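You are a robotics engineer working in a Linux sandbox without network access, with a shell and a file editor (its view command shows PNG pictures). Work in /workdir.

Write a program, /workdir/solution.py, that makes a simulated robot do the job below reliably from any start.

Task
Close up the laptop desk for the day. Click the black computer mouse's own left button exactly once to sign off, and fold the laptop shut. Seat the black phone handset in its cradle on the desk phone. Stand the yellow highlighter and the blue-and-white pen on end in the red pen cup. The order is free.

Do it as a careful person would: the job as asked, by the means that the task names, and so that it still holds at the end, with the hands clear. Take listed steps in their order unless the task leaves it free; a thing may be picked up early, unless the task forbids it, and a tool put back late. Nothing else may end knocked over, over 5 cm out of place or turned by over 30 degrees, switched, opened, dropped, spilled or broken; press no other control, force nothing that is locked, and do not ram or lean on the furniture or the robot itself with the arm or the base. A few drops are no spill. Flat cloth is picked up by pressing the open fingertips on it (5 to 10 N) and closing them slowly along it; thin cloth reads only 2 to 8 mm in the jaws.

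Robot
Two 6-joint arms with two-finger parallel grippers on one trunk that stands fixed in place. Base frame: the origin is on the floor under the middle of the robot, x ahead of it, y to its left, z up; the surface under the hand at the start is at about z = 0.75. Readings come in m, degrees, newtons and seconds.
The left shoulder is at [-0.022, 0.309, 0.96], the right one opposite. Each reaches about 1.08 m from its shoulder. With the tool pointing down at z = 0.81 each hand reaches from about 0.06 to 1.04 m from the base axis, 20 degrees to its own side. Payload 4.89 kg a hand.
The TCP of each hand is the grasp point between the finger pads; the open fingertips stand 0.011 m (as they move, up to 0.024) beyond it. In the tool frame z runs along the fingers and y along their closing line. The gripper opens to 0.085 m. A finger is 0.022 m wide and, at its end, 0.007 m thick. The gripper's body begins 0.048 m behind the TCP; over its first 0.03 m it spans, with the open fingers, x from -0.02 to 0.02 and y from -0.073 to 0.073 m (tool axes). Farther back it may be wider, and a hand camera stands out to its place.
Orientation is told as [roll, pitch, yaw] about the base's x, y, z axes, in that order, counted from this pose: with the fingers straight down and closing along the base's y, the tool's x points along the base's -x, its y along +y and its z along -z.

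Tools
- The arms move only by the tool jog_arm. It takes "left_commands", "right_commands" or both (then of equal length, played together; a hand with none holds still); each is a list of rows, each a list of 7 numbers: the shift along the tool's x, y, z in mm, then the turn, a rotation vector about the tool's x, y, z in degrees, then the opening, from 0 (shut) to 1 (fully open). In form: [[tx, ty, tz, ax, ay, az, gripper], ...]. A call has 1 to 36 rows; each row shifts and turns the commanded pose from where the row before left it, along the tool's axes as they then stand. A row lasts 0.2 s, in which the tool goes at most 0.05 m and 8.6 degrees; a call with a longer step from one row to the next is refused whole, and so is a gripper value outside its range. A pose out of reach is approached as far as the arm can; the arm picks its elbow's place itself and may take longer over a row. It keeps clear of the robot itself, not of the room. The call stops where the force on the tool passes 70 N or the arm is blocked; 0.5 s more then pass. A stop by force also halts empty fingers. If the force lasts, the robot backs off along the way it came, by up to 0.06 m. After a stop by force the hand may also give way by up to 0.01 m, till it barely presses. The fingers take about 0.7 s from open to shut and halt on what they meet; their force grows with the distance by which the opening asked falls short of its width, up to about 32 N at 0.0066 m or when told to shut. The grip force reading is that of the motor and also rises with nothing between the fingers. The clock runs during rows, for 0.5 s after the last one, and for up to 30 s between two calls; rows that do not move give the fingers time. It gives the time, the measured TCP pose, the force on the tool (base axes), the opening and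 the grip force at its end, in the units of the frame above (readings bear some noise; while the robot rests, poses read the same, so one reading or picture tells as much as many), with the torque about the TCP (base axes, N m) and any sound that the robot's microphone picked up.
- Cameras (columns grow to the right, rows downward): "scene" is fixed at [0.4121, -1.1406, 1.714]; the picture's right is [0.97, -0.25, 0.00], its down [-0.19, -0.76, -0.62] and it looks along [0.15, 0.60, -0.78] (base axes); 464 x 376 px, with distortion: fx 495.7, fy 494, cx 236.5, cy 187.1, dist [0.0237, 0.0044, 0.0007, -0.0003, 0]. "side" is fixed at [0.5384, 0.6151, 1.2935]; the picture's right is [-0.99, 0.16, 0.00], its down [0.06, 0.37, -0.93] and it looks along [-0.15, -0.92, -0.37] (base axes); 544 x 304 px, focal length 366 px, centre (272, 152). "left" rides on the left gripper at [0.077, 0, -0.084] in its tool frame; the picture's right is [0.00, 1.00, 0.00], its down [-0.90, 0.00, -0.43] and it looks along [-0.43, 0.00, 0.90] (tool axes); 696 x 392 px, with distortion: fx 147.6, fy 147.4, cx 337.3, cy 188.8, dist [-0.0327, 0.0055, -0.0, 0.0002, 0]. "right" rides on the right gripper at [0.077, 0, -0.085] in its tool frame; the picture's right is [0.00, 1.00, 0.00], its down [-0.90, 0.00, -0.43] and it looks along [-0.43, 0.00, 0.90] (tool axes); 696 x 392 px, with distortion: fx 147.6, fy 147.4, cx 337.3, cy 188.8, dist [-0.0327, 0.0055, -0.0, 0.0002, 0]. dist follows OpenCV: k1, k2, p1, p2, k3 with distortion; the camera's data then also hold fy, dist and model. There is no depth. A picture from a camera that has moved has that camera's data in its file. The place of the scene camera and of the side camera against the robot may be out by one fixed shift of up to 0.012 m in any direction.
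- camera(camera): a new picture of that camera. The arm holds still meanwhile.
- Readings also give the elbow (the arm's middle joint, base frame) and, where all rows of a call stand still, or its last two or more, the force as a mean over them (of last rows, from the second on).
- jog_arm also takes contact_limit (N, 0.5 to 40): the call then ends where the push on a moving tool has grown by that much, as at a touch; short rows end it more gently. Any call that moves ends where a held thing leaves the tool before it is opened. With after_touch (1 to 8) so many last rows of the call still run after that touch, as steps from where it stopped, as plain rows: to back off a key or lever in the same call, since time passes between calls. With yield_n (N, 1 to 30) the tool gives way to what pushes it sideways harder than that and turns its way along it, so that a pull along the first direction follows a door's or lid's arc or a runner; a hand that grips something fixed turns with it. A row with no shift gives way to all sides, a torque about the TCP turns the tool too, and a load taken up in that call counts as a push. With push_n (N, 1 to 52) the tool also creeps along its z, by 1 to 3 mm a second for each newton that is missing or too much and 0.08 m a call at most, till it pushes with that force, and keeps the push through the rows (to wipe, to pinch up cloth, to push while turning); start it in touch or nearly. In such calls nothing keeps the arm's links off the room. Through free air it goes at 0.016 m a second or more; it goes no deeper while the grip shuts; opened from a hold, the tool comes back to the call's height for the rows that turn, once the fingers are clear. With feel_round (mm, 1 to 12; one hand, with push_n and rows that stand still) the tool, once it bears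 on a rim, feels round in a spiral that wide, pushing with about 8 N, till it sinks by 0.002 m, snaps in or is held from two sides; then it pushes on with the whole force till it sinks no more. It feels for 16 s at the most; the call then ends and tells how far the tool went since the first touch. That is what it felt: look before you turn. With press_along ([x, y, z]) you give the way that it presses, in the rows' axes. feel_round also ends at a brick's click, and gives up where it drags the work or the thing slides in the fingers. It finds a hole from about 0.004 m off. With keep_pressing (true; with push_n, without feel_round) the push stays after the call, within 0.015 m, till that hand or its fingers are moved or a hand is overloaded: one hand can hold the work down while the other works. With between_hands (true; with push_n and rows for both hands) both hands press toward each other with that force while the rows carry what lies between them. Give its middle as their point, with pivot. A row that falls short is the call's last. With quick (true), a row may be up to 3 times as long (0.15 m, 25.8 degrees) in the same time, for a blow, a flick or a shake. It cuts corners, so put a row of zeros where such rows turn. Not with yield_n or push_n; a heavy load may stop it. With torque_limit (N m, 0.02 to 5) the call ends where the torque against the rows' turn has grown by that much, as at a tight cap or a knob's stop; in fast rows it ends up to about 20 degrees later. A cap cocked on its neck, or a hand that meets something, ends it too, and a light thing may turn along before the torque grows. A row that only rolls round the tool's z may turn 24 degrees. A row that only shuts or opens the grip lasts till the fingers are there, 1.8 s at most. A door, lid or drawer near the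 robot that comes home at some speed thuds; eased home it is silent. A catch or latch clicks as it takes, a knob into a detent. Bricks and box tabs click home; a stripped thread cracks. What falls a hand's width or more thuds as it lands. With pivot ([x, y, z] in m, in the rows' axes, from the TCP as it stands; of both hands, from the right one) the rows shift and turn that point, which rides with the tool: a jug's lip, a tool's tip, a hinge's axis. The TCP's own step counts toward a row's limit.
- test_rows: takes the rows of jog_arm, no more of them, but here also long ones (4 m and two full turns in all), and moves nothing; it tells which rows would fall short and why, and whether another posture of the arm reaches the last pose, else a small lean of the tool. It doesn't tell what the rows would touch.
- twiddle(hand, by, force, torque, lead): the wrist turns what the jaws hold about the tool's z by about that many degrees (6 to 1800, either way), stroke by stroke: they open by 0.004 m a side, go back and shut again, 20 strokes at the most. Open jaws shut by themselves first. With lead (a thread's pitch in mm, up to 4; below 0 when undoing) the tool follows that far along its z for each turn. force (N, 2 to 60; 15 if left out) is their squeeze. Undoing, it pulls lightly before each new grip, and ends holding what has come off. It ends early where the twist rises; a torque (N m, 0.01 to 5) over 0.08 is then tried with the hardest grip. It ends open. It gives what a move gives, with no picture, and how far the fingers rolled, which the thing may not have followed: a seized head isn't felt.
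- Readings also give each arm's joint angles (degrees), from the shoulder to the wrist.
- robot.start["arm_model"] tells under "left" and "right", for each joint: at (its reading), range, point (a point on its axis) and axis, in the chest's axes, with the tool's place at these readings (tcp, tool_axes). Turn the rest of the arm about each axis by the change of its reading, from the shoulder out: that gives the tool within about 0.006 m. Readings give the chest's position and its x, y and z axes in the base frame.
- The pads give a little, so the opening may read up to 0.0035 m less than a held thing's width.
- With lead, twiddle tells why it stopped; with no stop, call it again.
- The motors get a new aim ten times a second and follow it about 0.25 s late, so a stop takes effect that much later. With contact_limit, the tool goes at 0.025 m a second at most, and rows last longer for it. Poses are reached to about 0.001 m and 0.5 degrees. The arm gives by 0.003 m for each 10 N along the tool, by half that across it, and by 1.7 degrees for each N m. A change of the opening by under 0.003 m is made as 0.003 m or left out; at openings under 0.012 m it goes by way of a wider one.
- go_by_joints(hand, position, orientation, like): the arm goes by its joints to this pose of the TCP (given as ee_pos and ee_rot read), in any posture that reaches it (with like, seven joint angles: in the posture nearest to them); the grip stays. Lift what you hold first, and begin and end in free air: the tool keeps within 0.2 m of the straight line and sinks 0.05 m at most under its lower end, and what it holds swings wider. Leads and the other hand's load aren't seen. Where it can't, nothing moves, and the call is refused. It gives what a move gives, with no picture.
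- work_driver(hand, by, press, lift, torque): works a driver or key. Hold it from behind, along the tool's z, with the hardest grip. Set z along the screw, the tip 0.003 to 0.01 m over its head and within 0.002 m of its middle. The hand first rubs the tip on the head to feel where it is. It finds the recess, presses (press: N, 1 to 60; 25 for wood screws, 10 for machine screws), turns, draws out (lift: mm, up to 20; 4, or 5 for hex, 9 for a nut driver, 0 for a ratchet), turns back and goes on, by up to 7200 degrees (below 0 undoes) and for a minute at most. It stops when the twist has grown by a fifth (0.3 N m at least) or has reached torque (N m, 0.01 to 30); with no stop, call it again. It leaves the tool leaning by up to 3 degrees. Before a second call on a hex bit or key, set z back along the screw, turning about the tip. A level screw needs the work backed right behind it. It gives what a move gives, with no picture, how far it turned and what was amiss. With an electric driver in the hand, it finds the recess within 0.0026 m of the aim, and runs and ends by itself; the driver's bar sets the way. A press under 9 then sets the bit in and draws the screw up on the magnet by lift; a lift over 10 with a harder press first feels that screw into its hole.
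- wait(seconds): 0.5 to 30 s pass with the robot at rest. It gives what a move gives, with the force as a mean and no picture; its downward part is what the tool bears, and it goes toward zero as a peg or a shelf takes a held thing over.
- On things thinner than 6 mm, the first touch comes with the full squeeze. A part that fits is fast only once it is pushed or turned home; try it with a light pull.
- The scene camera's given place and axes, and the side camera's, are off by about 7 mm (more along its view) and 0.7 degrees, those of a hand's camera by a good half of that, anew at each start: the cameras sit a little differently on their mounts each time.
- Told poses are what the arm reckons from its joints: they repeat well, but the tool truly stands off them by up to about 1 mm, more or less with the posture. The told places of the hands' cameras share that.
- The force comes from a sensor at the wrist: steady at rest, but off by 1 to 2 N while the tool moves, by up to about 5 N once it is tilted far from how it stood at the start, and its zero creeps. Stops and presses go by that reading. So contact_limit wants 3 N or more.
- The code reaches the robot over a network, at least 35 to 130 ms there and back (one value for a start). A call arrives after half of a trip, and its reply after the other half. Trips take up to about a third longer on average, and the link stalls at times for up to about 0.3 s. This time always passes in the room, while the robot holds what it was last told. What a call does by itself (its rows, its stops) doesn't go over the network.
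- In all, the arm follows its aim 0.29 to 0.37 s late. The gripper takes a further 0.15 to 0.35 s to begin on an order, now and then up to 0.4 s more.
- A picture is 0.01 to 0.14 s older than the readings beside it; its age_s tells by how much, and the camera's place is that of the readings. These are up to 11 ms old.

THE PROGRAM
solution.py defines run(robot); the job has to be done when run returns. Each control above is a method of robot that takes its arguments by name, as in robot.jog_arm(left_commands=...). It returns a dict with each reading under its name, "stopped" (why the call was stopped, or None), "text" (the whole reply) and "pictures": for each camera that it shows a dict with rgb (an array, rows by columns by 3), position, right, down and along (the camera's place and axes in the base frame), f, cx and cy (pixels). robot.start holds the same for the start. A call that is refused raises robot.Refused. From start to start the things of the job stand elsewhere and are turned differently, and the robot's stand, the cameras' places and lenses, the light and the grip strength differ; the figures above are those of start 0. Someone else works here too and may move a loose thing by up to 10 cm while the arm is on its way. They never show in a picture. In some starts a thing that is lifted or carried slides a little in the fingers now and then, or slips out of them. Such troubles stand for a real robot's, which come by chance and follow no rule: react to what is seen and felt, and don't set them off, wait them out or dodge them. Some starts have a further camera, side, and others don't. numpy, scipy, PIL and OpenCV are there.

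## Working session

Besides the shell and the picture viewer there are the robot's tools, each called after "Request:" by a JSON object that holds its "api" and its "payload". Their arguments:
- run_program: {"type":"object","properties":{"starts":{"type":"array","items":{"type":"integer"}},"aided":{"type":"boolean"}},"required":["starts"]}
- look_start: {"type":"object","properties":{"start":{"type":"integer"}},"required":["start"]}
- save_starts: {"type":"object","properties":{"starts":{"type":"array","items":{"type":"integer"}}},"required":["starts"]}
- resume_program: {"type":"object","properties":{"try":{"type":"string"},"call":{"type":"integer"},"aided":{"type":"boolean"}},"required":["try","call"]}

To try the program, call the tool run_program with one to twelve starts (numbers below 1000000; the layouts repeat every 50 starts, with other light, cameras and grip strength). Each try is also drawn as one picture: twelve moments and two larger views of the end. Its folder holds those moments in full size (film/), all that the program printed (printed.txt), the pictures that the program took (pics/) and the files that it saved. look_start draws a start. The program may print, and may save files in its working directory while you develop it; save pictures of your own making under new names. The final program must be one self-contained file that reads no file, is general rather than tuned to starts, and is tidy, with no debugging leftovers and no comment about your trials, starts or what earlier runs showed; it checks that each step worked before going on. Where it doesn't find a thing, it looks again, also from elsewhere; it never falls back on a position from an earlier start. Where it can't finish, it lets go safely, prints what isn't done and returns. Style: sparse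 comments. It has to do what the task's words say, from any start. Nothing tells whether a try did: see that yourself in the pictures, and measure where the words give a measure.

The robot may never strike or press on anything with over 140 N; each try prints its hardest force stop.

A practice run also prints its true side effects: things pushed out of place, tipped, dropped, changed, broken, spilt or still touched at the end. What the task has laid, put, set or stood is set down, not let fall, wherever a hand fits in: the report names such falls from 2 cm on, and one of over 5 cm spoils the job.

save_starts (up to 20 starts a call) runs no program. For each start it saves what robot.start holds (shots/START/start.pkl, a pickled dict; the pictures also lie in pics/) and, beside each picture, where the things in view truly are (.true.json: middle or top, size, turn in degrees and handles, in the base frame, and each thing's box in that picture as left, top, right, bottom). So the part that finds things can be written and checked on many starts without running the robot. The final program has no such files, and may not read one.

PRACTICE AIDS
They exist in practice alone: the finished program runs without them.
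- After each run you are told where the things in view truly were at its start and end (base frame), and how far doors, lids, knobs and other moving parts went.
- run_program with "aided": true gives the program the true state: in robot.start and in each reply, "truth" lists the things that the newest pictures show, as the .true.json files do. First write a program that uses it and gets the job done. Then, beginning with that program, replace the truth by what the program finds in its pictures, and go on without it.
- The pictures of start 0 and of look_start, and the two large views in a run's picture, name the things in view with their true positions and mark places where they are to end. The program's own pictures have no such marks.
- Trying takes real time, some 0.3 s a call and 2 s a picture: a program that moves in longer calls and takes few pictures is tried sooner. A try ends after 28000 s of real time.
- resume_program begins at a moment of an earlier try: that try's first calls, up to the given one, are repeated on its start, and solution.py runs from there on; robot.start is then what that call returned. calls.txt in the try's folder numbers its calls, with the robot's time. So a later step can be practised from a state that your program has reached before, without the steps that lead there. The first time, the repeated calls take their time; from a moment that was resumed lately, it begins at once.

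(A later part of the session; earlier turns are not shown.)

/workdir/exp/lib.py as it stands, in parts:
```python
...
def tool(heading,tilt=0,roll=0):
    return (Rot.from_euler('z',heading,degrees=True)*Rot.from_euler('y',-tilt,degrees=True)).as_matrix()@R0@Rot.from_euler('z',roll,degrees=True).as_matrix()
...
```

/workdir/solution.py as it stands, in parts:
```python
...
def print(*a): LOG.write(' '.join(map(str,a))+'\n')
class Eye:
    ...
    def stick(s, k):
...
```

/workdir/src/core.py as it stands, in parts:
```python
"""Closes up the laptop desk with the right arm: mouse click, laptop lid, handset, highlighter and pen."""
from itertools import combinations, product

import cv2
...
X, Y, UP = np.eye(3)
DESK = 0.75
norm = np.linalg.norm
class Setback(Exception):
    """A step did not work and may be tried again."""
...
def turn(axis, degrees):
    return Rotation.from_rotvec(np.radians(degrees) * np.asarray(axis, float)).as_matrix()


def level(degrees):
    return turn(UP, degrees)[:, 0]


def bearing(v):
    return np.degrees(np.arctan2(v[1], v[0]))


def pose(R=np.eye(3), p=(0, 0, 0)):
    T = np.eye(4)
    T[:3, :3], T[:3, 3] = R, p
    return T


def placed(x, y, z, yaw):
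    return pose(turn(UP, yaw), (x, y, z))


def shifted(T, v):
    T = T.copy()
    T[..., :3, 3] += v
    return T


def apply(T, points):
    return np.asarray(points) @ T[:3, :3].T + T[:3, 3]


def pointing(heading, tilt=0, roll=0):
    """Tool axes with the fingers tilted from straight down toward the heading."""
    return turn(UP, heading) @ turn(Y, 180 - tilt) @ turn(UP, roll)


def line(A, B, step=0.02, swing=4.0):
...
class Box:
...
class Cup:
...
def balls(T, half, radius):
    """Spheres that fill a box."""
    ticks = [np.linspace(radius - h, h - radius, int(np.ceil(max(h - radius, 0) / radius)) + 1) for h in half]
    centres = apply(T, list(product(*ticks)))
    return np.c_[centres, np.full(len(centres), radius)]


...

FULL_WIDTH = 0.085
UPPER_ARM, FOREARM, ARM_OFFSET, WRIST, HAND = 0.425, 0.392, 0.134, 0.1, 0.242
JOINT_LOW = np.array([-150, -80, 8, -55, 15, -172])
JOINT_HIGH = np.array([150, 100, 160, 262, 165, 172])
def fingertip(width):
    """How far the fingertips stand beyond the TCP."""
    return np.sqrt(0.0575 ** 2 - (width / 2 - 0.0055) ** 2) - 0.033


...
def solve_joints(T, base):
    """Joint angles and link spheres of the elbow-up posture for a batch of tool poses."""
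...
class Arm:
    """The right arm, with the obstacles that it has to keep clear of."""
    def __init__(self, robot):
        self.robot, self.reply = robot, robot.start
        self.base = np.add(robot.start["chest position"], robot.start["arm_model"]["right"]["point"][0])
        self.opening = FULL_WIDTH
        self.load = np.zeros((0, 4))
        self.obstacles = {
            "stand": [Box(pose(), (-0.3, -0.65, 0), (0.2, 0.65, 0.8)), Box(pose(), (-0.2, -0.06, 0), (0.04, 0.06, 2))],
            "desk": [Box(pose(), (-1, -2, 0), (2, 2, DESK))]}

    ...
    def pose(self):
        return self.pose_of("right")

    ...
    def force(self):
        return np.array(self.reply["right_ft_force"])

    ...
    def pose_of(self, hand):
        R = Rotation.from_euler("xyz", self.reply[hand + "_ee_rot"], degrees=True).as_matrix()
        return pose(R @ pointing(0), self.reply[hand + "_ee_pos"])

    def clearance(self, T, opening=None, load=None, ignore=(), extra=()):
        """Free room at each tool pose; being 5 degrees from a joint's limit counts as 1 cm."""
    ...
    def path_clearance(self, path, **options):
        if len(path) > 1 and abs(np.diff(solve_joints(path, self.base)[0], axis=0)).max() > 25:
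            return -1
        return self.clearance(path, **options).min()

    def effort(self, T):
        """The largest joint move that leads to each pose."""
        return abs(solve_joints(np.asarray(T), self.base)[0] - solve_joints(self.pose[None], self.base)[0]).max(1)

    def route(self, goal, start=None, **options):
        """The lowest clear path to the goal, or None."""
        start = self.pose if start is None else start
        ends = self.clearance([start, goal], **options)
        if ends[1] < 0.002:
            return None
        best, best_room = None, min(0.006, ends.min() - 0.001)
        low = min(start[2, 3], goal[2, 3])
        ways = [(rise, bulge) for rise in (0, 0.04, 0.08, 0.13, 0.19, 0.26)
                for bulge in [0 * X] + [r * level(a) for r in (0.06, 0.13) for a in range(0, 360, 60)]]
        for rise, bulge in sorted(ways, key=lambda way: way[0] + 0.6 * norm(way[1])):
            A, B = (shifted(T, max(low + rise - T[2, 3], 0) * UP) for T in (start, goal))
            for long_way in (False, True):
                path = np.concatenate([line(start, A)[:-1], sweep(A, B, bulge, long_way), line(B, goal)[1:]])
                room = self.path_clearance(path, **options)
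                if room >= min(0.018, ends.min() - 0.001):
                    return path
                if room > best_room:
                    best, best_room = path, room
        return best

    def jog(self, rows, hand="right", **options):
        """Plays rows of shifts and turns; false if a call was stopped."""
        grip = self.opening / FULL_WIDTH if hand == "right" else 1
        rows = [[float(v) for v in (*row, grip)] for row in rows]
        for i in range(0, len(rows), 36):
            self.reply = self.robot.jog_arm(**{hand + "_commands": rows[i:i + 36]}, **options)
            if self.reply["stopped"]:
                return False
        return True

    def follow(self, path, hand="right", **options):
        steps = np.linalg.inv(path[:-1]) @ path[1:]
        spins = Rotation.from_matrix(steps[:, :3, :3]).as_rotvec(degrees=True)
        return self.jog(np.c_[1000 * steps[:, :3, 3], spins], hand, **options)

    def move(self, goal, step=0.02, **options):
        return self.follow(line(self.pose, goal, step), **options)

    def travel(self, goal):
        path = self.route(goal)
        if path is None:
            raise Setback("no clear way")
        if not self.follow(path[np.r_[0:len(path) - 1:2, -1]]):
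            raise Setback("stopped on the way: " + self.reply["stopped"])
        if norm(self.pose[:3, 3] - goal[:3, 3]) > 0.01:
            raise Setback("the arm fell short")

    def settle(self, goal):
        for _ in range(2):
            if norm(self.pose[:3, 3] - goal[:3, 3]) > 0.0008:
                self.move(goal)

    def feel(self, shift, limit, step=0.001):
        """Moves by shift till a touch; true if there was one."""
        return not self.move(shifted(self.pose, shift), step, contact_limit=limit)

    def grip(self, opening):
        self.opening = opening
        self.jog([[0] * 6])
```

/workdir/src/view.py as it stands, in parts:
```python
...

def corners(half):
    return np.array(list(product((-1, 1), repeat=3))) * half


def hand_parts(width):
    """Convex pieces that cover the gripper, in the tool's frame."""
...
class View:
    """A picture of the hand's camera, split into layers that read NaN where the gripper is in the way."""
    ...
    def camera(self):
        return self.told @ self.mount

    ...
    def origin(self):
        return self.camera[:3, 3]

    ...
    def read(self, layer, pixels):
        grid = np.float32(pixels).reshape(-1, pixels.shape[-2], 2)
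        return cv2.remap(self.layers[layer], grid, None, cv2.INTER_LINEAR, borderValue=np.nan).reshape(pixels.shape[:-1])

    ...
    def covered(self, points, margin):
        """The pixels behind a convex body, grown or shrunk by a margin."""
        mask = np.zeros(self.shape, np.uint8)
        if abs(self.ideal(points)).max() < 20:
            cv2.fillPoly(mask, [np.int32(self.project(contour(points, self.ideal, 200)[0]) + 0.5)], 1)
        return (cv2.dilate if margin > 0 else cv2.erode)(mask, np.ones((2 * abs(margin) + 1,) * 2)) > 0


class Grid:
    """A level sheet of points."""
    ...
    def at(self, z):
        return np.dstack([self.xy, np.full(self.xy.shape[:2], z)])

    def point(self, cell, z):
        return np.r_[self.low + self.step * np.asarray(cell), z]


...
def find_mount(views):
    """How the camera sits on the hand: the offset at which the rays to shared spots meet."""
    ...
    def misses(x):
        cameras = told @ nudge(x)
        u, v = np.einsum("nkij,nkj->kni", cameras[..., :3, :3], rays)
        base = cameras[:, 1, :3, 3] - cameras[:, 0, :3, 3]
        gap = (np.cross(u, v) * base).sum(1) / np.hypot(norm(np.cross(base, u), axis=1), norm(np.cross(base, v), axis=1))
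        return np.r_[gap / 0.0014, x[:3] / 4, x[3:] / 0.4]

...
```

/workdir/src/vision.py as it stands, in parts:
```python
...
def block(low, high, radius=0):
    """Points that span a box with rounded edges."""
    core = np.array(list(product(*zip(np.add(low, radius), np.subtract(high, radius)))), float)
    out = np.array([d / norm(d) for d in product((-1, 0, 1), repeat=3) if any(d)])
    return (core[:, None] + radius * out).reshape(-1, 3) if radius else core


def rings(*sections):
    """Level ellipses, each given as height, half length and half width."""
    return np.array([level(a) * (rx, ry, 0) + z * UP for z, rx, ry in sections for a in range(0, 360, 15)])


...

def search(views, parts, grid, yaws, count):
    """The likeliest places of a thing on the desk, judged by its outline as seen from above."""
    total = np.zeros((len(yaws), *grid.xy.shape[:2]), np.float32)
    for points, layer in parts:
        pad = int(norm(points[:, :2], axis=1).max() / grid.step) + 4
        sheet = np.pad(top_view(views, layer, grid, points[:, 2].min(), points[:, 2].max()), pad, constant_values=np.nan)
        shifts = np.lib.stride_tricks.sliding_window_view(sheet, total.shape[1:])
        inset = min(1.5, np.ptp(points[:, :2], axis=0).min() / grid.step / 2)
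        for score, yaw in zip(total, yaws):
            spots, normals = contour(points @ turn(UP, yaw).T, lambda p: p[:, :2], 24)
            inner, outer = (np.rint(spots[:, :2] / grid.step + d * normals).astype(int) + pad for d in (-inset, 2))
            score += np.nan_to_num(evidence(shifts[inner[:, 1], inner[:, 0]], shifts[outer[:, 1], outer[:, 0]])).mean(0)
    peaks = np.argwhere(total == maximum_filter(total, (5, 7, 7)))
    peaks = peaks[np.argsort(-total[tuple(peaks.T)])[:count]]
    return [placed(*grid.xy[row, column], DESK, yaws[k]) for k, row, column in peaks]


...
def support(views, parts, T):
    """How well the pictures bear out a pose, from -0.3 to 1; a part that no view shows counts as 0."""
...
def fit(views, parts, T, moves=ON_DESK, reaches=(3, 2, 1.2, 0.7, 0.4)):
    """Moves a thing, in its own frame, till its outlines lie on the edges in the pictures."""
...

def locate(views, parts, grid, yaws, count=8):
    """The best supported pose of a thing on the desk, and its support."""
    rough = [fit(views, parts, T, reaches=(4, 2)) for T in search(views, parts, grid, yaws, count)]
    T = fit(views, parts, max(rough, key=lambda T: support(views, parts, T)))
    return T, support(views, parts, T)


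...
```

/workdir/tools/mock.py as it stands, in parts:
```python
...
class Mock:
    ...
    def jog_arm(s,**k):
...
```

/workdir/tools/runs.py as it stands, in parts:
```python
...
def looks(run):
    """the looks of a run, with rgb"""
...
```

View /workdir/v/m.png

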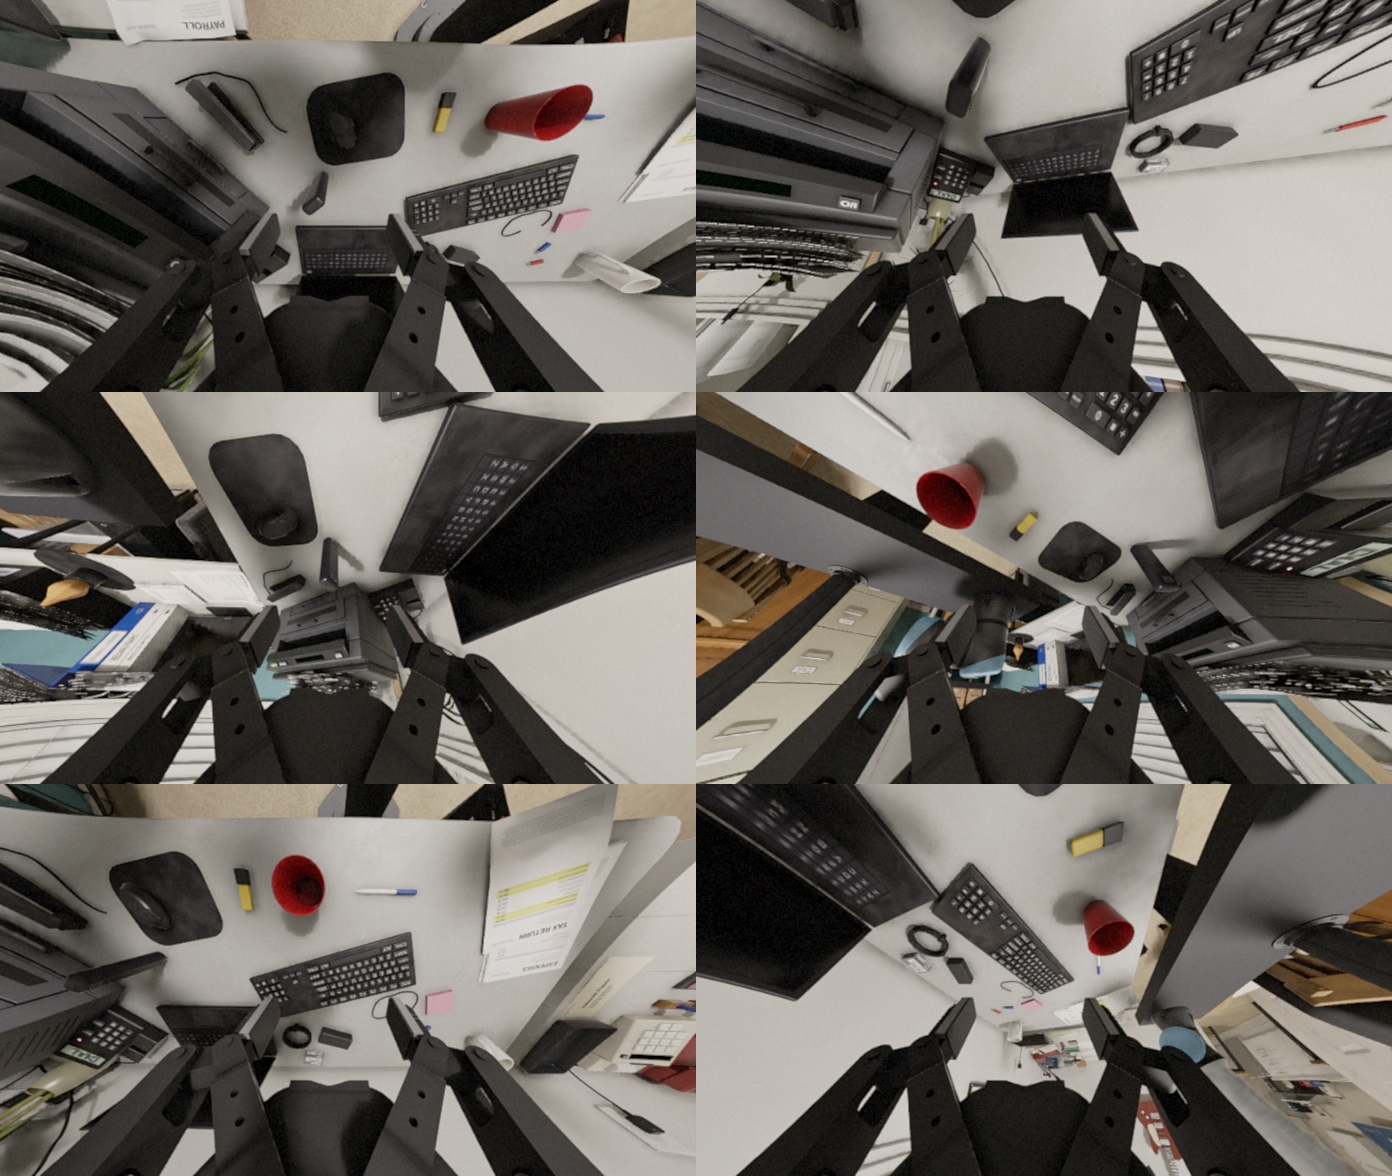

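```bash
cd /workdir && mkdir -p old && cp src/*.py old/ && cp solution.py old/solution_draft.py && python3 - <<'E'
import re
c=open('src/core.py').read()
c=c.replace('''from itertools import combinations, product
''','''from collections import namedtuple
from itertools import combinations, product
''')
c=c.replace('''FULL_WIDTH = 0.085
''','''FULL_WIDTH, NO_LOAD = 0.085, np.zeros((0, 4))
''')
c=c.replace('''        self.opening = FULL_WIDTH
        self.load = np.zeros((0, 4))
''','''        self.opening, self.clicks = FULL_WIDTH, 0
        self.load, self.load_width = NO_LOAD, 0
''')
old=c[c.index('    def jog(self, rows'):]
new='''    def jog(self, rows, hand="right", **options):
        """Plays rows of shifts and turns; false if a call was stopped."""
        grip = self.opening / FULL_WIDTH if hand == "right" else 1
        rows = [[float(v) for v in (*row, grip)] for row in rows]
        for i in range(0, len(rows), 36):
            self.reply = self.robot.jog_arm(**{hand + "_commands": rows[i:i + 36]}, **options)
            self.clicks += str(self.reply.get("heard")).count("click")
            if len(self.load) and (self.width < self.load_width - 0.004 or "left the tool" in str(self.reply["stopped"])):
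                self.load = NO_LOAD
                raise Setback("it slipped out of the fingers")
            if self.reply["stopped"]:
                return False
        return True

    def follow(self, path, hand="right", **options):
        steps = np.linalg.inv(path[:-1]) @ path[1:]
        spins = Rotation.from_matrix(steps[:, :3, :3]).as_rotvec(degrees=True)
        return self.jog(np.c_[1000 * steps[:, :3, 3], spins], hand, **options)

    def move(self, goal, step=0.02, **options):
        return self.follow(line(self.pose, goal, step), **options)

    def reach(self, goal, margin=0):
        """Goes to the goal by a clear path; false if there is none."""
        path = self.route(goal) if self.clearance([goal])[0] > margin else None
        if path is None:
            return False
        if not self.follow(path[np.r_[0:len(path) - 1:2, -1]]) or norm(self.pose[:3, 3] - goal[:3, 3]) > 0.01:
            raise Setback("the arm was held up on its way")
        return True

    def travel(self, goal):
        if not self.reach(goal):
            raise Setback("there is no clear way")

    def settle(self, goal):
        for _ in range(3):
            if norm(self.pose[:3, 3] - goal[:3, 3]) > 0.0008:
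                self.move(goal)

    def lower(self, depth, limit, step=0.001):
        """Goes down till a touch; true if there was one."""
        return not self.move(shifted(self.pose, -depth * UP), step, contact_limit=limit)

    def rise(self, height):
        self.move(shifted(self.pose, height * UP))

    def ease(self, gap=0):
        """Takes the push off what the tool bears on, and rises by gap."""
        self.rise(gap + GIVE * max(self.force[2], 0))

    def grip(self, opening):
        self.opening = min(opening, FULL_WIDTH)
        self.jog([[0] * 6])
'''
c=c.replace(old,new)
c=c.replace('''JOINT_LOW =''','''GIVE = 0.00025  # metres per newton
JOINT_LOW =''')
i=c.index('    def effort(self'); j=c.index('    def route(self')
c=c[:i]+'''    def swing(self, start, goals):
        """The largest joint move from the start to each goal."""
        q = solve_joints(np.array([start, *goals]), self.base)[0]
        return abs(q[1:] - q[0]).max(1)

'''+c[j:]
open('src/core.py','w').write(c)
v=open('src/view.py').read()
v=v.replace('''def corners(half):
    return np.array(list(product((-1, 1), repeat=3))) * half


''','')
open('src/view.py','w').write(v)
s=open('src/vision.py').read()
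s=s[:s.index('def locate(')].rstrip()+'\n'
open('src/vision.py','w').write(s)
E
cat > src/desk.py <<'E'


# ---------------------------------------------------------------- the things

# One way that a thing can look: its coloured parts, the support that proves it, and its own frame above the desk.
Look = namedtuple("Look", "parts least rest", defaults=[np.eye(4)])
Sighting = namedtuple("Sighting", "margin frame look")


class Thing:
    """Sights are the heading, the angle from the vertical and the distance of each close look at its aim point."""

    def __init__(self, name, looks, yaws, sights, aim=(0, 0, 0), boxes=(), step=0.004):
        self.name, self.looks, self.yaws, self.step = name, looks, yaws, step
        self.sights, self.aim, self.boxes = sights, aim, boxes

    def solids(self, T):
        return [Cup(T[:3, 3])] if self is CUP else [Box(T, low, high) for low, high in self.boxes]


class Stick(Thing):
    """A long thing. Its frame has z along it toward its head and y across its wider side."""

    def __init__(self, name, looks, yaws, sights, size):
        self.half = np.array(size) / 2
        super().__init__(name, looks, yaws, sights, boxes=[(-self.half, self.half)])

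    def load(self, grasp):
        return balls(np.linalg.inv(grasp), self.half, min(self.half[0], 0.007))


FLAT, ON_EDGE = np.c_[UP, -Y, X], np.c_[Y, UP, X]
POCKET_FLOOR, POCKET_RIM = 0.012, 0.042
LID_LENGTH, LID_BACK, HINGE = 0.215, 0.005, np.array([0.109, 0, 0.024])
LID = [(block((-LID_LENGTH, -0.175, 0), (0, 0.175, LID_BACK)), "dark")]
DOME = rings(*((0.014 + 0.0187 * np.sin(a), 0.0536 * np.cos(a), 0.0307 * np.cos(a)) for a in np.linspace(-0.7, 1.3, 7)))
PAD = np.vstack([rings((0.003, 0.04, 0.04)) + (x, y, 0) for x in (-0.05, 0.05) for y in (-0.07, 0.07)])
DISPLAY = np.array([(x, y, z) for x, z in ((0.0395, 0.0792), (0.0626, 0.0891)) for y in (-0.1285, -0.0385)])
SIGNAL_LIGHT = rings((0.0703, 0.0043, 0.0043)) + (0.0159, -0.1216, 0)

PHONE = Thing("phone",
              [Look([(block((-0.0862, -0.03, 0), (0.0805, 0.0301, POCKET_RIM)), "dark"), (DISPLAY, "pale"),
                     (SIGNAL_LIGHT, "pale")], 0.52)],
              range(-90, 91, 5), [(-50, 40, 0.27), (-95, 25, 0.27)], (0, -0.05, 0.05),
              [((-0.088, -0.03, 0), (0.08, 0.03, POCKET_RIM))]
              + [((x, -0.14, 0), (0.08, -0.032, z)) for x, z in ((-0.088, 0.055), (-0.04, 0.075), (0.01, 0.092))])
LAPTOP = Thing("laptop", [Look([(block((-0.106, -0.174, 0), (0.111, 0.174, 0.013)), "dark")], 0.55)],
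               range(-30, 31, 3), [(-60, 35, 0.38), (20, 30, 0.38)], (0, 0, 0.02),
               [((-0.11, -0.175, 0), (0.115, 0.175, 0.018))])
MAT = Thing("mat", [Look([(PAD, "dark")], 0.6)], range(-90, 90, 5), [(-80, 20, 0.3), (30, 20, 0.3)])
MOUSE = Thing("mouse", [Look([(DOME, "on mat")], 0.28), Look([(DOME, "on mat"), (DOME, "off mat")], 0.28)],
              range(-80, 90, 10), [(-80, 20, 0.19), (30, 20, 0.19), (140, 20, 0.19)], (0, 0, 0.023),
              [((-0.053, -0.031, 0), (0.053, 0.031, 0.041))], 0.0025)
CUP = Thing("cup", [Look([(rings((0, 0.031, 0.031), (0.1035, 0.0426, 0.0426)), "red")], 0.5)],
            [0], [(-150, 0, 0.2)], (0, 0, Cup.RIM - DESK))
HANDSET = Stick("handset",
                [Look([(block((-0.0117, -0.0216, -0.002), (0.0117, 0.0216, 0.148), 0.007), "dark")], 0.45, pose(p=0.075 * UP)),
                 Look([(block((-0.074, -0.0216, 0), (0.074, 0.0216, 0.0245), 0.007), "dark")], 0.6, pose(FLAT, 0.013 * UP)),
                 Look([(block((-0.074, -0.0117, 0), (0.074, 0.0117, 0.0445), 0.007), "dark")], 0.6, pose(ON_EDGE, 0.023 * UP))],
                range(0, 180, 10), [(-140, 25, 0.26), (-60, 25, 0.26), (-15, 0, 0.26), (30, 25, 0.26)], (0.026, 0.046, 0.15))
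HIGHLIGHTER = Stick("highlighter",
                    [Look([(block((-0.0107, -0.012, 0), (0.0395, 0.012, 0.0145)), "yellow"),
                           (block((-0.04, -0.012, 0), (-0.0107, 0.012, 0.0145)), "dark")], 0.42, pose(FLAT, 0.008 * UP))],
                    range(0, 360, 12), [(0, 10, 0.22)], (0.016, 0.024, 0.081))
PEN = Stick("pen",
            [Look([(block((0.0238, -0.0048, 0.004), (0.07, 0.0048, 0.006)), "blue"),
                   (block((-0.059, -0.004, 0.004), (0.0238, 0.004, 0.006)), "pale")], 0.6, pose(FLAT, 0.0048 * UP))],
            range(0, 360, 5), [(0, 10, 0.22)], (0.0095, 0.0095, 0.14))


def furniture(phone):
    """What stands round the work, placed from the desk phone."""
    copier = phone @ placed(-0.185, -0.141, 0, 0)
    desk = copier @ placed(0, 0, 0, 50)
    return [Box(copier, (0, -0.39, 0), (0.36, 0, 0.275)), Box(copier, (0.003, -0.39, 0), (0.36, -0.007, 0.288)),
            Box(copier, (-0.025, -0.33, 0), (0, -0.06, 0.12)), Box(copier, (-0.043, -0.365, 0.2), (0, -0.02, 0.265)),
            Box(copier, (0.012, -0.39, 0.27), (0.35, -0.053, 0.34)),  # paper stack
            Box(desk, (0.365, -1, 0), (1, 2, 1)), Box(desk, (0.22, -1, 0.56), (1, 2, 1)),  # wall and shelf
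            Box(desk, (-0.02, 0.09, 0.565), (0.4, 0.165, 0.7)),  # lamp
            Box(desk, (0.23, -0.35, 0), (0.4, -0.15, 0.55)),  # plant
            Box(desk @ placed(-0.037, 0.393, 0, 17), (0, 0, 0), (0.155, 0.45, 0.025)),  # keyboard
            Box(desk @ placed(-0.24, -0.035, 0, 35), (-0.08, -0.02, 0), (0.08, 0.02, 0.06)),  # stapler
            Box(desk, (0.12, 0.44, 0), (0.34, 0.72, 0.035))]  # cables


def lid_frame(laptop, angle):
    """Origin on the hinge, -x along the lid, z out of its back."""
    return laptop @ pose(turn(Y, angle), HINGE)


def split_at_mat(views, mat):
    """The black mouse shows by its sheen on the mat and by its darkness beside it."""
    for view in views:
        inside = view.covered(apply(mat, PAD), -3) & np.isfinite(view.layers["log"])
        log, share = (cv2.GaussianBlur(np.float32(np.where(inside, a, 0)), (0, 0), 4) for a in (view.layers["log"], 1))
        view.layers["on mat"] = np.where(inside, 3 + (view.layers["log"] - log / (share + 1e-6)) / 0.13, np.nan)
        view.layers["off mat"] = np.where(view.covered(apply(mat, PAD), 2), np.nan, view.layers["dark"])


def apart(A, B):
    return norm(A[:2, 3] - B[:2, 3])


# ---------------------------------------------------------------- keeping track

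WORK_AREA = (0.2, -1.0), (1.05, 0.2)
TOUR = ((0.45, -0.56, 0, 0), (0.55, -0.52, -15, 35), (0.52, -0.46, -85, 25), (0.58, -0.42, -140, 20),
        (0.44, -0.28, -140, 25), (0.46, -0.12, 0, 0), (0.48, -0.3, 70, 25))
TOUR_HEIGHT, CAMERA = 1.04, np.array([0.077, 0, -0.084])
SWINGS = (0, 20, -20, 40, -40, 70, -70, 110, -110, 150, -150)


class Desk:
    """Finds things with the hand's camera and tells the arm where they are."""

    def __init__(self, robot, arm):
        self.robot, self.arm = robot, arm
        self.mount, self.lid_angle, self.tours = np.eye(4), None, 0
        self.seen, self.misses, self.doubts = {}, {}, {}

    def __getitem__(self, thing):
        return self.seen[thing].frame @ self.seen[thing].look.rest

    def look(self):
        self.arm.jog([[0] * 6])
        return View(self.robot.camera(camera="right")["pictures"]["right"], self.arm.pose, self.arm.width, self.mount)

    def tour(self):
        """Pictures of the whole desk, from other sides each time."""
        self.arm.opening, swing = FULL_WIDTH, SWINGS[self.tours % 3]
        self.tours += 1
        stops = (pose(pointing(heading + swing, tilt), (x, y, TOUR_HEIGHT)) for x, y, heading, tilt in TOUR)
        views = [self.look() for stop in stops if self.arm.reach(stop, 0.02)]
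        if not views:
            raise Setback("there is no room to look round")
        return views

    def close_views(self, target, sights, swing=0):
        self.arm.opening, views = FULL_WIDTH, []
        for heading, zenith, distance in sights:
            for more, farther in sorted(product(SWINGS, (0, 0.04, 0.09)), key=lambda way: abs(way[0]) + 800 * way[1]):
                R, ray = (pointing(heading + swing + more, tilt) for tilt in (zenith - 10, zenith))
                if self.arm.reach(pose(R, target - (distance + farther) * ray[:, 2] - R @ CAMERA), 0.02):
                    views.append(self.look())
                    break
        if not views:
            raise Setback("there is no room for a close look")
        return views

    def survey(self):
        views = self.tour()
        self.mount = find_mount(views)
        for view in views:
            view.mount = self.mount
        for thing in (PHONE, LAPTOP, MAT, MOUSE, CUP, HANDSET, HIGHLIGHTER, PEN):
            if thing is not MOUSE or MAT in self.seen:
                for sighting in self.sightings(thing, views)[:1]:
                    if sighting.margin > (0 if thing in (PHONE, MAT) else -0.12):
                        self.note(thing, sighting, views)
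            if PHONE not in self.seen:
                raise Setback("the desk phone is not in sight")

    def prepare(self, thing, views):
        if thing is MOUSE:
            split_at_mat(views, fit(views, MAT.looks[0].parts, self[MAT]))
        return views

    def vacant(self, thing, point):
        """Whether nothing else that is known takes up this point."""
        others = [shape for name, group in self.arm.obstacles.items() if name != thing.name for shape in group]
        return not isinstance(thing, Stick) or min(shape.distance(point) for shape in others) > 0

    def sightings(self, thing, views, near=None):
        """The likeliest places of a thing, best first; a positive margin proves one."""
        self.prepare(thing, views)
        near = self[MAT] if near is None and thing is MOUSE else near
        grid = Grid(*(WORK_AREA if near is None else near[:2, 3] + [[-0.17], [0.17]]), thing.step)
        rough, found = [], []
        for look in thing.looks:
            frames = search(views, look.parts, grid, thing.yaws)
            for T in list(islice((T for T in frames if self.vacant(thing, (T @ look.rest)[:3, 3])), 12)):
                T = fit(views, look.parts, T, reaches=(4, 2))
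                rough.append(Sighting(support(views, look.parts, T) - look.least, T, look))
        for _, T, look in sorted(rough, key=lambda s: -s.margin)[:6]:
            T = fit(views, look.parts, T)
            found.append(Sighting(support(views, look.parts, T) - look.least, T, look))
        found.sort(key=lambda s: -s.margin)
        return [s for i, s in enumerate(found) if all(apart(s.frame, better.frame) > 0.04 for better in found[:i])]

    def note(self, thing, sighting, views):
        if thing is PHONE and (PHONE not in self.seen or apart(self[PHONE], sighting.frame) < 0.02):
            self.arm.obstacles["furniture"] = furniture(sighting.frame)
        self.seen[thing] = sighting
        T = self[thing]
        self.arm.obstacles[thing.name] = thing.solids(T)
        if thing is LAPTOP:
            self.lid_angle = max(range(0, 130), key=lambda angle: support(views, LID, lid_frame(T, angle)))
            self.arm.obstacles["lid"] = [Box(lid_frame(T, self.lid_angle), (-0.22, -0.175, -0.006), (0, 0.175, 0.006))]

    def guesses(self, thing):
        if thing in self.seen:
            yield self[thing]
        for _, T, look in [s for s in self.sightings(thing, self.tour()) if s.margin > -0.2][:3]:
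            yield T @ look.rest

    def find(self, thing):
        """Measures a thing from close by; where it is gone, looks over the whole desk for it."""
        for guess in self.guesses(thing):
            for _ in range(3):
                views = self.close_views(apply(guess, thing.aim), thing.sights, SWINGS[self.misses.get(thing, 0) % 5])
                best = self.sightings(thing, views, guess)[:1]
                if not best or best[0].margin < -0.1:
                    break
                aimed, guess = guess, best[0].frame @ best[0].look.rest
                if best[0].margin <= 0:
                    self.misses[thing] = self.misses.get(thing, 0) + 1
                elif apart(aimed, guess) < 0.03:
                    self.note(thing, best[0], views)
                    return guess
            self.misses[thing] = self.misses.get(thing, 0) + 1
        raise Setback("the %s is not in sight" % thing.name)

    def confirm(self, thing):
        """A last look before the hand closes in. A place that was doubted and then found again stands."""
        views, (_, T, look) = self.prepare(thing, [self.look()]), self.seen[thing]
        now = fit(views, look.parts, T)
        if support(views, look.parts, now) < 0.15 or apart(now, T) > 0.008:
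            if thing not in self.doubts or apart(self.doubts[thing], T) > 0.005:
                self.doubts[thing] = T
                raise Setback("the %s has moved" % thing.name)

    def glimpse(self, thing):
        """Finds a thing near its last place without moving the hand."""
        views = [self.look()]
        best = self.sightings(thing, views, self[thing])[:1]
        if not best or best[0].margin < -0.15:
            raise Setback("the %s has moved" % thing.name)
        self.note(thing, best[0], views)
        return self[thing]

    def in_cup(self, stick):
        """Whether the stick's colour shows in the cup, seen from straight above."""
        self.find(CUP)
        view = self.look()
        inside = view.covered(apply(self[CUP], rings((0.105, 0.041, 0.041), (0.13, 0.047, 0.047))), 1)
        pixel = (view.origin[2] - Cup.RIM) / view.focal[0]
        area = (view.layers[stick.looks[0].parts[0][1]][inside] > 0.5).sum() * pixel ** 2
        return area > 60e-6

    def in_cradle(self):
        """Whether the handset stands upright in the pocket."""
        seated, parts = self[PHONE] @ pose(p=POCKET_FLOOR * UP), HANDSET.looks[0].parts
        views = self.close_views(apply(seated, 0.08 * UP), [(-20, 50, 0.27)])
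        now = fit(views, parts, seated)
        return support(views, parts, now) > 0.25 and apart(now, seated) < 0.012
E
python3 - <<'E'
s=open('/workdir/src/vision.py').read()
s=s.replace('def search(views, parts, grid, yaws, count):','def search(views, parts, grid, yaws):')
s=s.replace('''    peaks = peaks[np.argsort(-total[tuple(peaks.T)])[:count]]
    return [placed(*grid.xy[row, column], DESK, yaws[k]) for k, row, column in peaks]
''','''    for k, row, column in peaks[np.argsort(-total[tuple(peaks.T)])]:
        yield placed(*grid.xy[row, column], DESK, yaws[k])
''')
s=s.replace('The likeliest places of a thing on the desk, judged by its outline as seen from above.','Places of a thing on the desk, likeliest first, judged by its outline as seen from above.')
open('/workdir/src/vision.py','w').write(s)
c=open('/workdir/src/core.py').read().replace('import combinations, product','import combinations, islice, product')
open('/workdir/src/core.py','w').write(c)
E
cat > src/job.py <<'E'


# ---------------------------------------------------------------- grasps

HOVER, JAW_PLAY = 0.06 * UP, 0.024

# The tool's pose in the stick's frame, the width between the jaws, and the end that points up later (1 is the head).
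Grasp = namedtuple("Grasp", "tool width end")


def lying(T):
    return abs(T[2, 2]) < 0.7


def side_grasps(stick, T, ends, tilts, depths):
    """Takes a lying stick near one end, with a corner of the pads down at the desk."""
    for end, tilt, depth in product(ends, tilts, depths):
        along = -end * T[:3, 2]
        width, height = (2 * abs(axis @ T[:3, :3]) @ stick.half for axis in (np.cross(UP, along), UP))
        R = pointing(bearing(along), tilt, 180)
        corner = T[:3, 3] - along * (stick.half[2] - depth) + (0.001 - height / 2) * UP
        yield Grasp(np.linalg.inv(T) @ pose(R, corner - R @ (-0.011, 0, fingertip(width))), width, end)


def top_grasp(heading, tilt, roll=0):
    """Takes the standing handset near its head."""
    R = pointing(heading, tilt, roll)
    width = 2 * abs(R[:, 1]) @ HANDSET.half
    return Grasp(pose(R, (HANDSET.half[2] - 0.018) * UP - R @ (0, 0, fingertip(width) - 0.017)), width, 1)


def on_end(stick, grasp, heading, lean, foot):
    """The tool pose that stands a held stick on foot, with the fingers and its top leaning toward the heading."""
    up = grasp.end * grasp.tool[2, :3]
    ahead = UP - up[2] * up
    ahead /= norm(ahead)
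    R = turn(UP, heading) @ turn(Y, lean) @ np.array([ahead, np.cross(up, ahead), up])
    return pose(R, foot - R @ apply(np.linalg.inv(grasp.tool), -grasp.end * stick.half[2] * UP))


def leaning(foot, side, back):
    R = turn(X, -side) @ turn(Y, -back)
    return pose(R, foot + HANDSET.half[2] * R[:, 2])


def best_first(options):
    return sorted(options, key=lambda option: -option[0])


# ---------------------------------------------------------------- the job

ATTEMPTS = 6
PARKED = pose(pointing(0), (0.42, 0.48, 1.2))
BUTTON = np.array([0.043, 0.019, 0.034])  # where the shut fingertips meet the mouse, in its frame
BESIDE_POCKET, OVER_RIM, OVER_CUP, CUP_LEAN = -0.045, 0.008, 0.125, 14
PECKS = ((0, 0), (0.004, 0), (-0.004, 0), (0, 0.004), (0, -0.004), (0.008, 0), (-0.008, 0),
         (0.004, 0.004), (-0.004, 0.004), (-0.004, -0.004), (0.004, -0.004))


class Job:
    def __init__(self, robot):
        self.robot, self.arm = robot, Arm(robot)
        self.desk = Desk(robot, self.arm)
        self.held = self.taken_from = self.handset_stood = None
        self.cup_holds, self.tried = [], set()

    # ------------------------------------------------------------ carrying

    def approach_room(self, stick, T, grasp):
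        goal = T @ grasp.tool
        return self.arm.path_clearance(line(goal, shifted(goal, HOVER)), opening=grasp.width + JAW_PLAY,
                                       ignore=(stick.name, "desk"))

    def can_carry(self, stick, T, grasp, goal):
        lifted = shifted(T @ grasp.tool, HOVER)
        return (self.arm.route(lifted, opening=grasp.width + JAW_PLAY) is not None and self.arm.route(
            goal, lifted, opening=grasp.width, load=stick.load(grasp.tool), ignore=(stick.name,)) is not None)

    def pick(self, stick, T, grasp):
        """Takes the stick at T and lifts it; gives the grasp as it came out."""
        arm, goal = self.arm, T @ grasp.tool
        arm.opening = grasp.width + JAW_PLAY
        arm.travel(shifted(goal, HOVER))
        self.desk.confirm(stick)
        ready = shifted(goal, 0.006 * lying(T) * UP)
        if not arm.move(ready, 0.005, contact_limit=5):
            raise Setback("the fingers met something beside the " + stick.name)
        arm.settle(ready)
        if lying(T):
            arm.lower(0.012, 3)
            arm.ease(0.0007 - goal[2, 2] * (fingertip(grasp.width) - fingertip(arm.opening)))
        self.held, self.taken_from, arm.load_width = stick, arm.pose, grasp.width
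        arm.grip(0)
        if not 2 * stick.half[0] - 0.004 < arm.width < grasp.width + 0.01:
            raise Setback("the fingers missed the " + stick.name)
        grasp = Grasp(np.linalg.inv(T) @ arm.pose, arm.width, grasp.end)
        arm.load, arm.load_width = stick.load(grasp.tool), arm.width
        del arm.obstacles[stick.name]
        arm.move(shifted(arm.pose, HOVER))
        return grasp

    def let_go(self, gap, away):
        arm = self.arm
        self.held, arm.load = None, NO_LOAD
        arm.grip(arm.load_width + gap)
        arm.move(shifted(arm.pose, away), 0.01)

    def set_down(self, place):
        arm = self.arm
        arm.travel(shifted(place, HOVER))
        if arm.move(shifted(place, 0.02 * UP), 0.005, contact_limit=4):
            arm.lower(0.03, 3)
        arm.ease()
        self.let_go(0.016, HOVER)

    def recover(self):
        """Leaves the hand empty and clear of the desk."""
        arm = self.arm
        try:
            if len(arm.load):
                arm.rise(min(0.05, max(TOUR_HEIGHT - arm.pose[2, 3], 0)))
                self.set_down(self.taken_from)
        except Setback:
            if len(arm.load):
                arm.load = NO_LOAD
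                arm.lower(arm.pose[2, 3] - DESK, 3, 0.005)
        if self.held:
            self.let_go(0.012, HOVER)
        elif arm.pose[2, 3] < TOUR_HEIGHT - 0.1:
            arm.move(shifted(arm.pose, HOVER))

    # ------------------------------------------------------------ handset

    def cradle_way(self, grasp):
        """The best score, entry pose and seat pose; the handset may lean a little to keep the wrist off the copier."""
        ways = list(product((0, 2, 4, 6), (0, 2), (0, 0.005, 0.01), (0, 3, 6)))
        phone, entries, seats = self.desk[PHONE], [], []
        for side, back, drop, more in ways:
            foot = POCKET_FLOOR + drop + 0.0003 * side
            offset = np.tan(np.radians((back, -side, 0))) * (POCKET_RIM - foot) / 2
            seats.append(phone @ leaning(offset + foot * UP, side, back) @ grasp.tool)
            entries.append(phone @ leaning((POCKET_RIM + OVER_RIM) * UP, side, back + more) @ grasp.tool)
        gauges = shifted(np.array(entries), apply(phone, (BESIDE_POCKET, 0, -OVER_RIM)) - phone[:3, 3])
        rooms = self.arm.clearance([*entries, *seats, *gauges], 0.062, NO_LOAD, ("handset",)).reshape(3, -1).min(0)
        scores = np.where(rooms > 0.004, np.minimum(rooms, 0.022) - np.array(ways) @ (0.001, 0.001, 0.6, 0.0005), -1)
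        best = scores.argmax()
        return scores[best], entries[best], seats[best]

    def over_cradle(self, entry):
        return shifted(entry, BESIDE_POCKET * self.desk[PHONE][:3, 0] + 0.03 * UP)

    def cradle_grasp(self, T):
        """A pose of the standing handset and a grasp that leads from there to the cradle, or None."""
        options = []
        for tilt in range(0, 29, 4):
            grasp = top_grasp(0, tilt)
            score, entry, seat = self.cradle_way(grasp)
            for H in (T, T @ pose(turn(UP, 180))):
                room = self.approach_room(HANDSET, H, grasp)
                if room > 0.008 and score > -1:
                    score_here = score + 0.5 * min(room, 0.025) - 0.00002 * self.arm.swing(H @ grasp.tool, [seat])[0]
                    options.append((score_here, H, grasp, entry))
        for _, H, grasp, entry in best_first(options):
            if self.can_carry(HANDSET, H, grasp, self.over_cradle(entry)):
                return H, grasp

    def free_spot(self):
        """The point of the desk before the arm that is farthest from everything."""
        points = Grid((0.4, -0.75), (0.65, -0.3), 0.01).at(DESK + 0.005).reshape(-1, 3)
        shapes = [s for name, group in self.arm.obstacles.items() if name not in ("desk", "handset") for s in group]
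        return points[np.min([shape.distance(points) for shape in shapes], 0).argmax()] - 0.005 * UP

    def restand_handset(self, T):
        """Stands a fallen or cornered handset on a free spot."""
        arm, spot = self.arm, self.free_spot()
        if lying(T):
            end = 1 if self.handset_stood is None or T[:3, 2] @ (T - self.handset_stood)[:3, 3] > 0 else -1
            grasps = side_grasps(HANDSET, T, [end], (45, 35, 25, 15), (0.055, 0.04))
        else:
            grasps = (top_grasp(*way) for way in product(range(0, 360, 90), (10, 25, 40, 55), (0, 180)))
        options = []
        for rank, grasp in enumerate(grasps):
            room = self.approach_room(HANDSET, T, grasp)
            if room > 0.005:
                places = [on_end(HANDSET, grasp, heading, 0, spot) for heading in range(0, 360, 30)]
                rooms = np.minimum(arm.clearance(places, grasp.width + JAW_PLAY, ignore=("handset",)), 0.03)
                scores = min(room, 0.02) + rooms - 0.00005 * arm.swing(T @ grasp.tool, places) - 0.001 * rank * lying(T)
                options += [(score, grasp, place) for score, place, far in zip(scores, places, rooms) if far > 0.008]
        for _, grasp, place in best_first(options)[:12]:
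            if self.can_carry(HANDSET, T, grasp, shifted(place, HOVER)):
                taken = self.pick(HANDSET, T, grasp)
                self.set_down(place @ np.linalg.inv(grasp.tool) @ taken.tool)
                return self.desk.expect(HANDSET, placed(*spot, 0))
        raise Setback("there is no room to take the handset")

    def lower_into_cradle(self, grasp):
        arm, phone = self.arm, self.desk[PHONE]
        score, entry, seat = self.cradle_way(grasp)
        if score == -1 or abs(grasp.width - 2 * HANDSET.half[1]) > 0.004:
            raise Setback("the handset sits badly in the fingers")
        arm.travel(self.over_cradle(entry))
        # A touch on the cradle's top tells how far the handset has slid in the fingers.
        if not arm.lower(0.05, 4, 0.002):
            raise Setback("the cradle was not felt")
        rim = arm.pose[2, 3]
        slide = max(rim + OVER_RIM - entry[2, 3], 0)
        for u, v in PECKS:
            offset = phone[:3, :3] @ (u, v, slide)
            arm.rise(entry[2, 3] + slide - arm.pose[2, 3])
            arm.settle(shifted(entry, offset))
            if arm.move(shifted(seat, offset), 0.0015, contact_limit=4):
                arm.lower(0.003, 4)
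            if arm.pose[2, 3] < rim - 0.016:
                arm.ease()
                self.let_go(0.016, 0.045 * UP - 0.02 * phone[:3, 0])
                arm.obstacles["handset"] = HANDSET.solids(phone @ leaning(POCKET_FLOOR * UP, 0, 0))
                return
        raise Setback("the handset does not go into the pocket")

    def seat_handset(self):
        desk = self.desk
        if HANDSET in self.tried and desk.in_cradle():
            return
        desk.find(PHONE)
        for _ in range(3):
            T = desk.find(HANDSET)
            plan = None
            if not lying(T):
                self.handset_stood, plan = T, self.cradle_grasp(T)
            if plan:
                break
            self.restand_handset(T)
        else:
            raise Setback("no grasp leads to the cradle")
        grasp = self.pick(HANDSET, *plan)
        self.tried.add(HANDSET)
        self.lower_into_cradle(grasp)
        if not desk.in_cradle():
            raise Setback("the handset does not stand in its cradle")

    # ------------------------------------------------------------ mouse

    def click_mouse(self):
        arm, desk = self.arm, self.desk
        if MAT not in desk.seen:
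            desk.find(MAT)
        mouse = desk.find(MOUSE)
        arm.opening = 0
        presses = [mouse @ pose(pointing(heading), BUTTON + fingertip(0) * UP) for heading in (0, 180)]
        if not any(arm.reach(shifted(press := T, 0.03 * UP)) for T in presses):
            raise Setback("there is no room over the mouse")
        desk.confirm(MOUSE)
        clicks, limit = arm.clicks, 6 if MOUSE in self.tried else 4
        self.tried.add(MOUSE)
        if arm.move(shifted(press, 0.008 * UP), 0.005, contact_limit=4) and arm.clicks == clicks:
            arm.settle(shifted(press, 0.008 * UP))
            arm.jog([[0, 0, 1.5, 0, 0, 0]] * 12 + [[0, 0, -10, 0, 0, 0]] * 3, contact_limit=limit, after_touch=3)
        arm.move(shifted(press, 0.05 * UP))
        if arm.clicks == clicks:
            raise Setback("the mouse did not click")

    # ------------------------------------------------------------ laptop

    def lid_stroke(self, offset, tilt):
        """The side of the shut fingers bears on the lid's edge, which holds the base down; then their tips take over."""
        laptop, start = self.desk[LAPTOP], self.desk.lid_angle + 10
        R, lap, path = pointing(bearing(laptop[:3, 0]), tilt, 180), 0.018, []
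        for angle in np.linspace(start, 0, int(start / 1.5) + 2):
            by_edge = angle > 90 - tilt
            spot = apply(lid_frame(laptop, angle), (lap * (not by_edge) - LID_LENGTH, offset, LID_BACK))
            path.append(pose(R, spot - R @ (-0.011, 0, fingertip(0) - lap * by_edge)))
        return np.array(path)

    def close_laptop(self):
        arm, desk = self.arm, self.desk
        desk.find(LAPTOP)
        arm.opening, options = 0, []
        for offset, tilt in product(np.linspace(-0.12, 0.12, 9), (50, 35, 20)):
            path = self.lid_stroke(offset, tilt)
            room = arm.path_clearance(path[::3], ignore=("lid", "laptop", "desk"))
            if room > 0.008:
                options.append((min(room, 0.03) - 0.08 * abs(offset) + 0.001 * tilt, path))
        for _, path in best_first(options)[:6]:
            if arm.reach(shifted(path[0], 0.025 * UP)):
                break
        else:
            raise Setback("there is no room to fold the lid")
        desk.confirm(LAPTOP)
        if not arm.move(path[0], 0.005, contact_limit=8):
            raise Setback("the fingers met something behind the lid")
        arm.follow(path, contact_limit=40)
        for _ in range(3):
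            if arm.pose[2, 3] < path[-1][2, 3] + 0.02 and arm.force[2] < 45 and not arm.lower(0.008, 7):
                continue
            if arm.pose[2, 3] < path[-1][2, 3] + 0.002:
                break
        gap = arm.pose[2, 3] - path[-1][2, 3]
        arm.move(shifted(arm.pose, 0.05 * UP - 0.04 * path[-1][:3, 2]))
        desk.find(LAPTOP)
        if gap > 0.004 or desk.lid_angle > 8:
            raise Setback("the lid is still open")

    # ------------------------------------------------------------ pens

    def cup_places(self, stick, grasp):
        """Scores, tool poses and heights over the floor at which the held stick can be let go in the cup."""
        arm, cup = self.arm, self.desk[CUP]
        floor = np.r_[cup[:2, 3], Cup.FLOOR + stick.half[0] * np.sin(np.radians(CUP_LEAN))]
        places = [on_end(stick, grasp, heading, CUP_LEAN, floor + out * level(heading))
                  for heading, out in product(range(0, 360, 15), (0.004, 0.01))]
        drops = np.array([0, 0.003, 0.006, 0.009, 0.012, 0.03, 0.06, OVER_CUP])
        poses = [shifted(T, drop * UP) for T in places for drop in drops]
        inside = [Cup(floor, hollow=True)] + [s for other, T in self.cup_holds for s in other.solids(cup @ T)]
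        opening, ignore = grasp.width + 0.008, ("cup", "cup contents", stick.name)
        tight = arm.clearance(poses, opening, stick.load(grasp.tool), ignore + ("desk",), inside).reshape(len(places), -1)
        wide = arm.clearance(poses, opening, NO_LOAD, ignore).reshape(len(places), -1).min(1)
        for T, rooms, far in zip(places, tight, wide):
            rooms = np.minimum.accumulate(rooms[::-1])[::-1]
            fits = np.nonzero(rooms[:5] > 0.002)[0]
            if len(fits) and far > 0.012:
                drop = drops[fits[0]]
                yield min(far, 0.03) - 1.5 * drop + 2 * min(rooms[fits[0]], 0.006), shifted(T, drop * UP), drop

    def cup_grasp(self, stick, T):
        tilts, depths = ((60, 50, 40, 30), (0.014,)) if stick is HIGHLIGHTER else ((40, 30, 20, 50, 10), (0.024, 0.034))
        options = []
        for grasp in side_grasps(stick, T, (1, -1), tilts, depths):
            room = self.approach_room(stick, T, grasp)
            places = list(self.cup_places(stick, grasp)) if room > 0.006 else []
            swings = self.arm.swing(T @ grasp.tool, [place for _, place, _ in places])
            options += [(score + min(room, 0.025) + 0.008 * grasp.end - 0.0001 * swing, grasp, place, drop)
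                        for (score, place, drop), swing in zip(places, swings)]
        for _, grasp, place, drop in best_first(options)[:20]:
            if self.can_carry(stick, T, grasp, shifted(place, (OVER_CUP - drop) * UP)):
                return grasp, place, drop
        raise Setback("no grasp leads the %s to the cup" % stick.name)

    def lower_into_cup(self, stick, grasp, place, drop):
        arm, desk = self.arm, self.desk
        for _ in range(3):
            cup = desk[CUP]
            arm.travel(shifted(place, (OVER_CUP - drop) * UP))
            if apart(desk.glimpse(CUP), cup) < 0.006:
                break
            options = [(score - 0.0002 * arm.swing(place, [T])[0], T, d) for score, T, d in self.cup_places(stick, grasp)]
            if not options:
                raise Setback("there is no room over the cup")
            _, place, drop = best_first(options)[0]
        else:
            raise Setback("the cup does not stay put")
        arm.settle(shifted(place, (OVER_CUP - drop) * UP))
        if arm.move(shifted(place, 0.015 * UP), 0.005, contact_limit=3):
            arm.lower(0.015 if drop else 0.017, 3)
        if arm.pose[2, 3] > place[2, 3] + 0.018 - drop:
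            arm.move(shifted(place, (OVER_CUP - drop) * UP))
            raise Setback("the %s met something in the cup" % stick.name)
        self.let_go(0.008, 0.05 * UP - 0.02 * place[:3, 2])
        return np.linalg.inv(cup) @ place @ np.linalg.inv(grasp.tool)

    def stand_in_cup(self, stick):
        desk = self.desk
        if desk.in_cup(stick):
            return
        T = desk.find(stick)
        grasp, place, drop = self.cup_grasp(stick, T)
        taken = self.pick(stick, T, grasp)
        standing = self.lower_into_cup(stick, taken, place, drop)
        self.arm.obstacles["cup contents"] = stick.solids(desk[CUP] @ standing)
        if not desk.in_cup(stick):
            raise Setback("the %s does not stand in the cup" % stick.name)
        self.cup_holds.append((stick, standing))

    # ------------------------------------------------------------ all of it

    def attempt(self, step):
        for _ in range(ATTEMPTS):
            try:
                step()
                return True
            except (Setback, self.robot.Refused) as trouble:
                print("Setback:", trouble)
                self.recover()
        return False

    def start(self):
        self.arm.follow(line(self.arm.pose_of("left"), PARKED, 0.04), hand="left")
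        self.desk.survey()

    def run(self):
        steps = {"seat the handset": self.seat_handset, "click the mouse": self.click_mouse,
                 "shut the laptop": self.close_laptop, "stand the highlighter in the cup": lambda: self.stand_in_cup(HIGHLIGHTER),
                 "stand the pen in the cup": lambda: self.stand_in_cup(PEN)}
        ready = self.attempt(self.start)
        left = [name for name, step in steps.items() if not (ready and self.attempt(step))]
        print("Not done: " + ", ".join(left) if left else "All done.")


def run(robot):
    Job(robot).run()
E
python3 - <<'E'
s=open('/workdir/src/desk.py').read()
s=s.replace('''    def guesses(self, thing):''','''    def expect(self, stick, frame):
        self.note(stick, Sighting(0, frame, stick.looks[0]), [])

    def guesses(self, thing):''')
open('/workdir/src/desk.py','w').write(s)
E
cat > build.sh <<'E'
#!/bin/sh
# build.sh [harness ...]: the clean program, plus optional debug harness files from src/
cd /workdir; cat src/core.py src/view.py src/vision.py src/desk.py src/job.py > solution.py
for h in "$@"; do cat src/$h.py >> solution.py; done
E
./build.sh && python3 -c "import solution" && wc solution.py
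```

```text
 1200  7106 59067 solution.py
```

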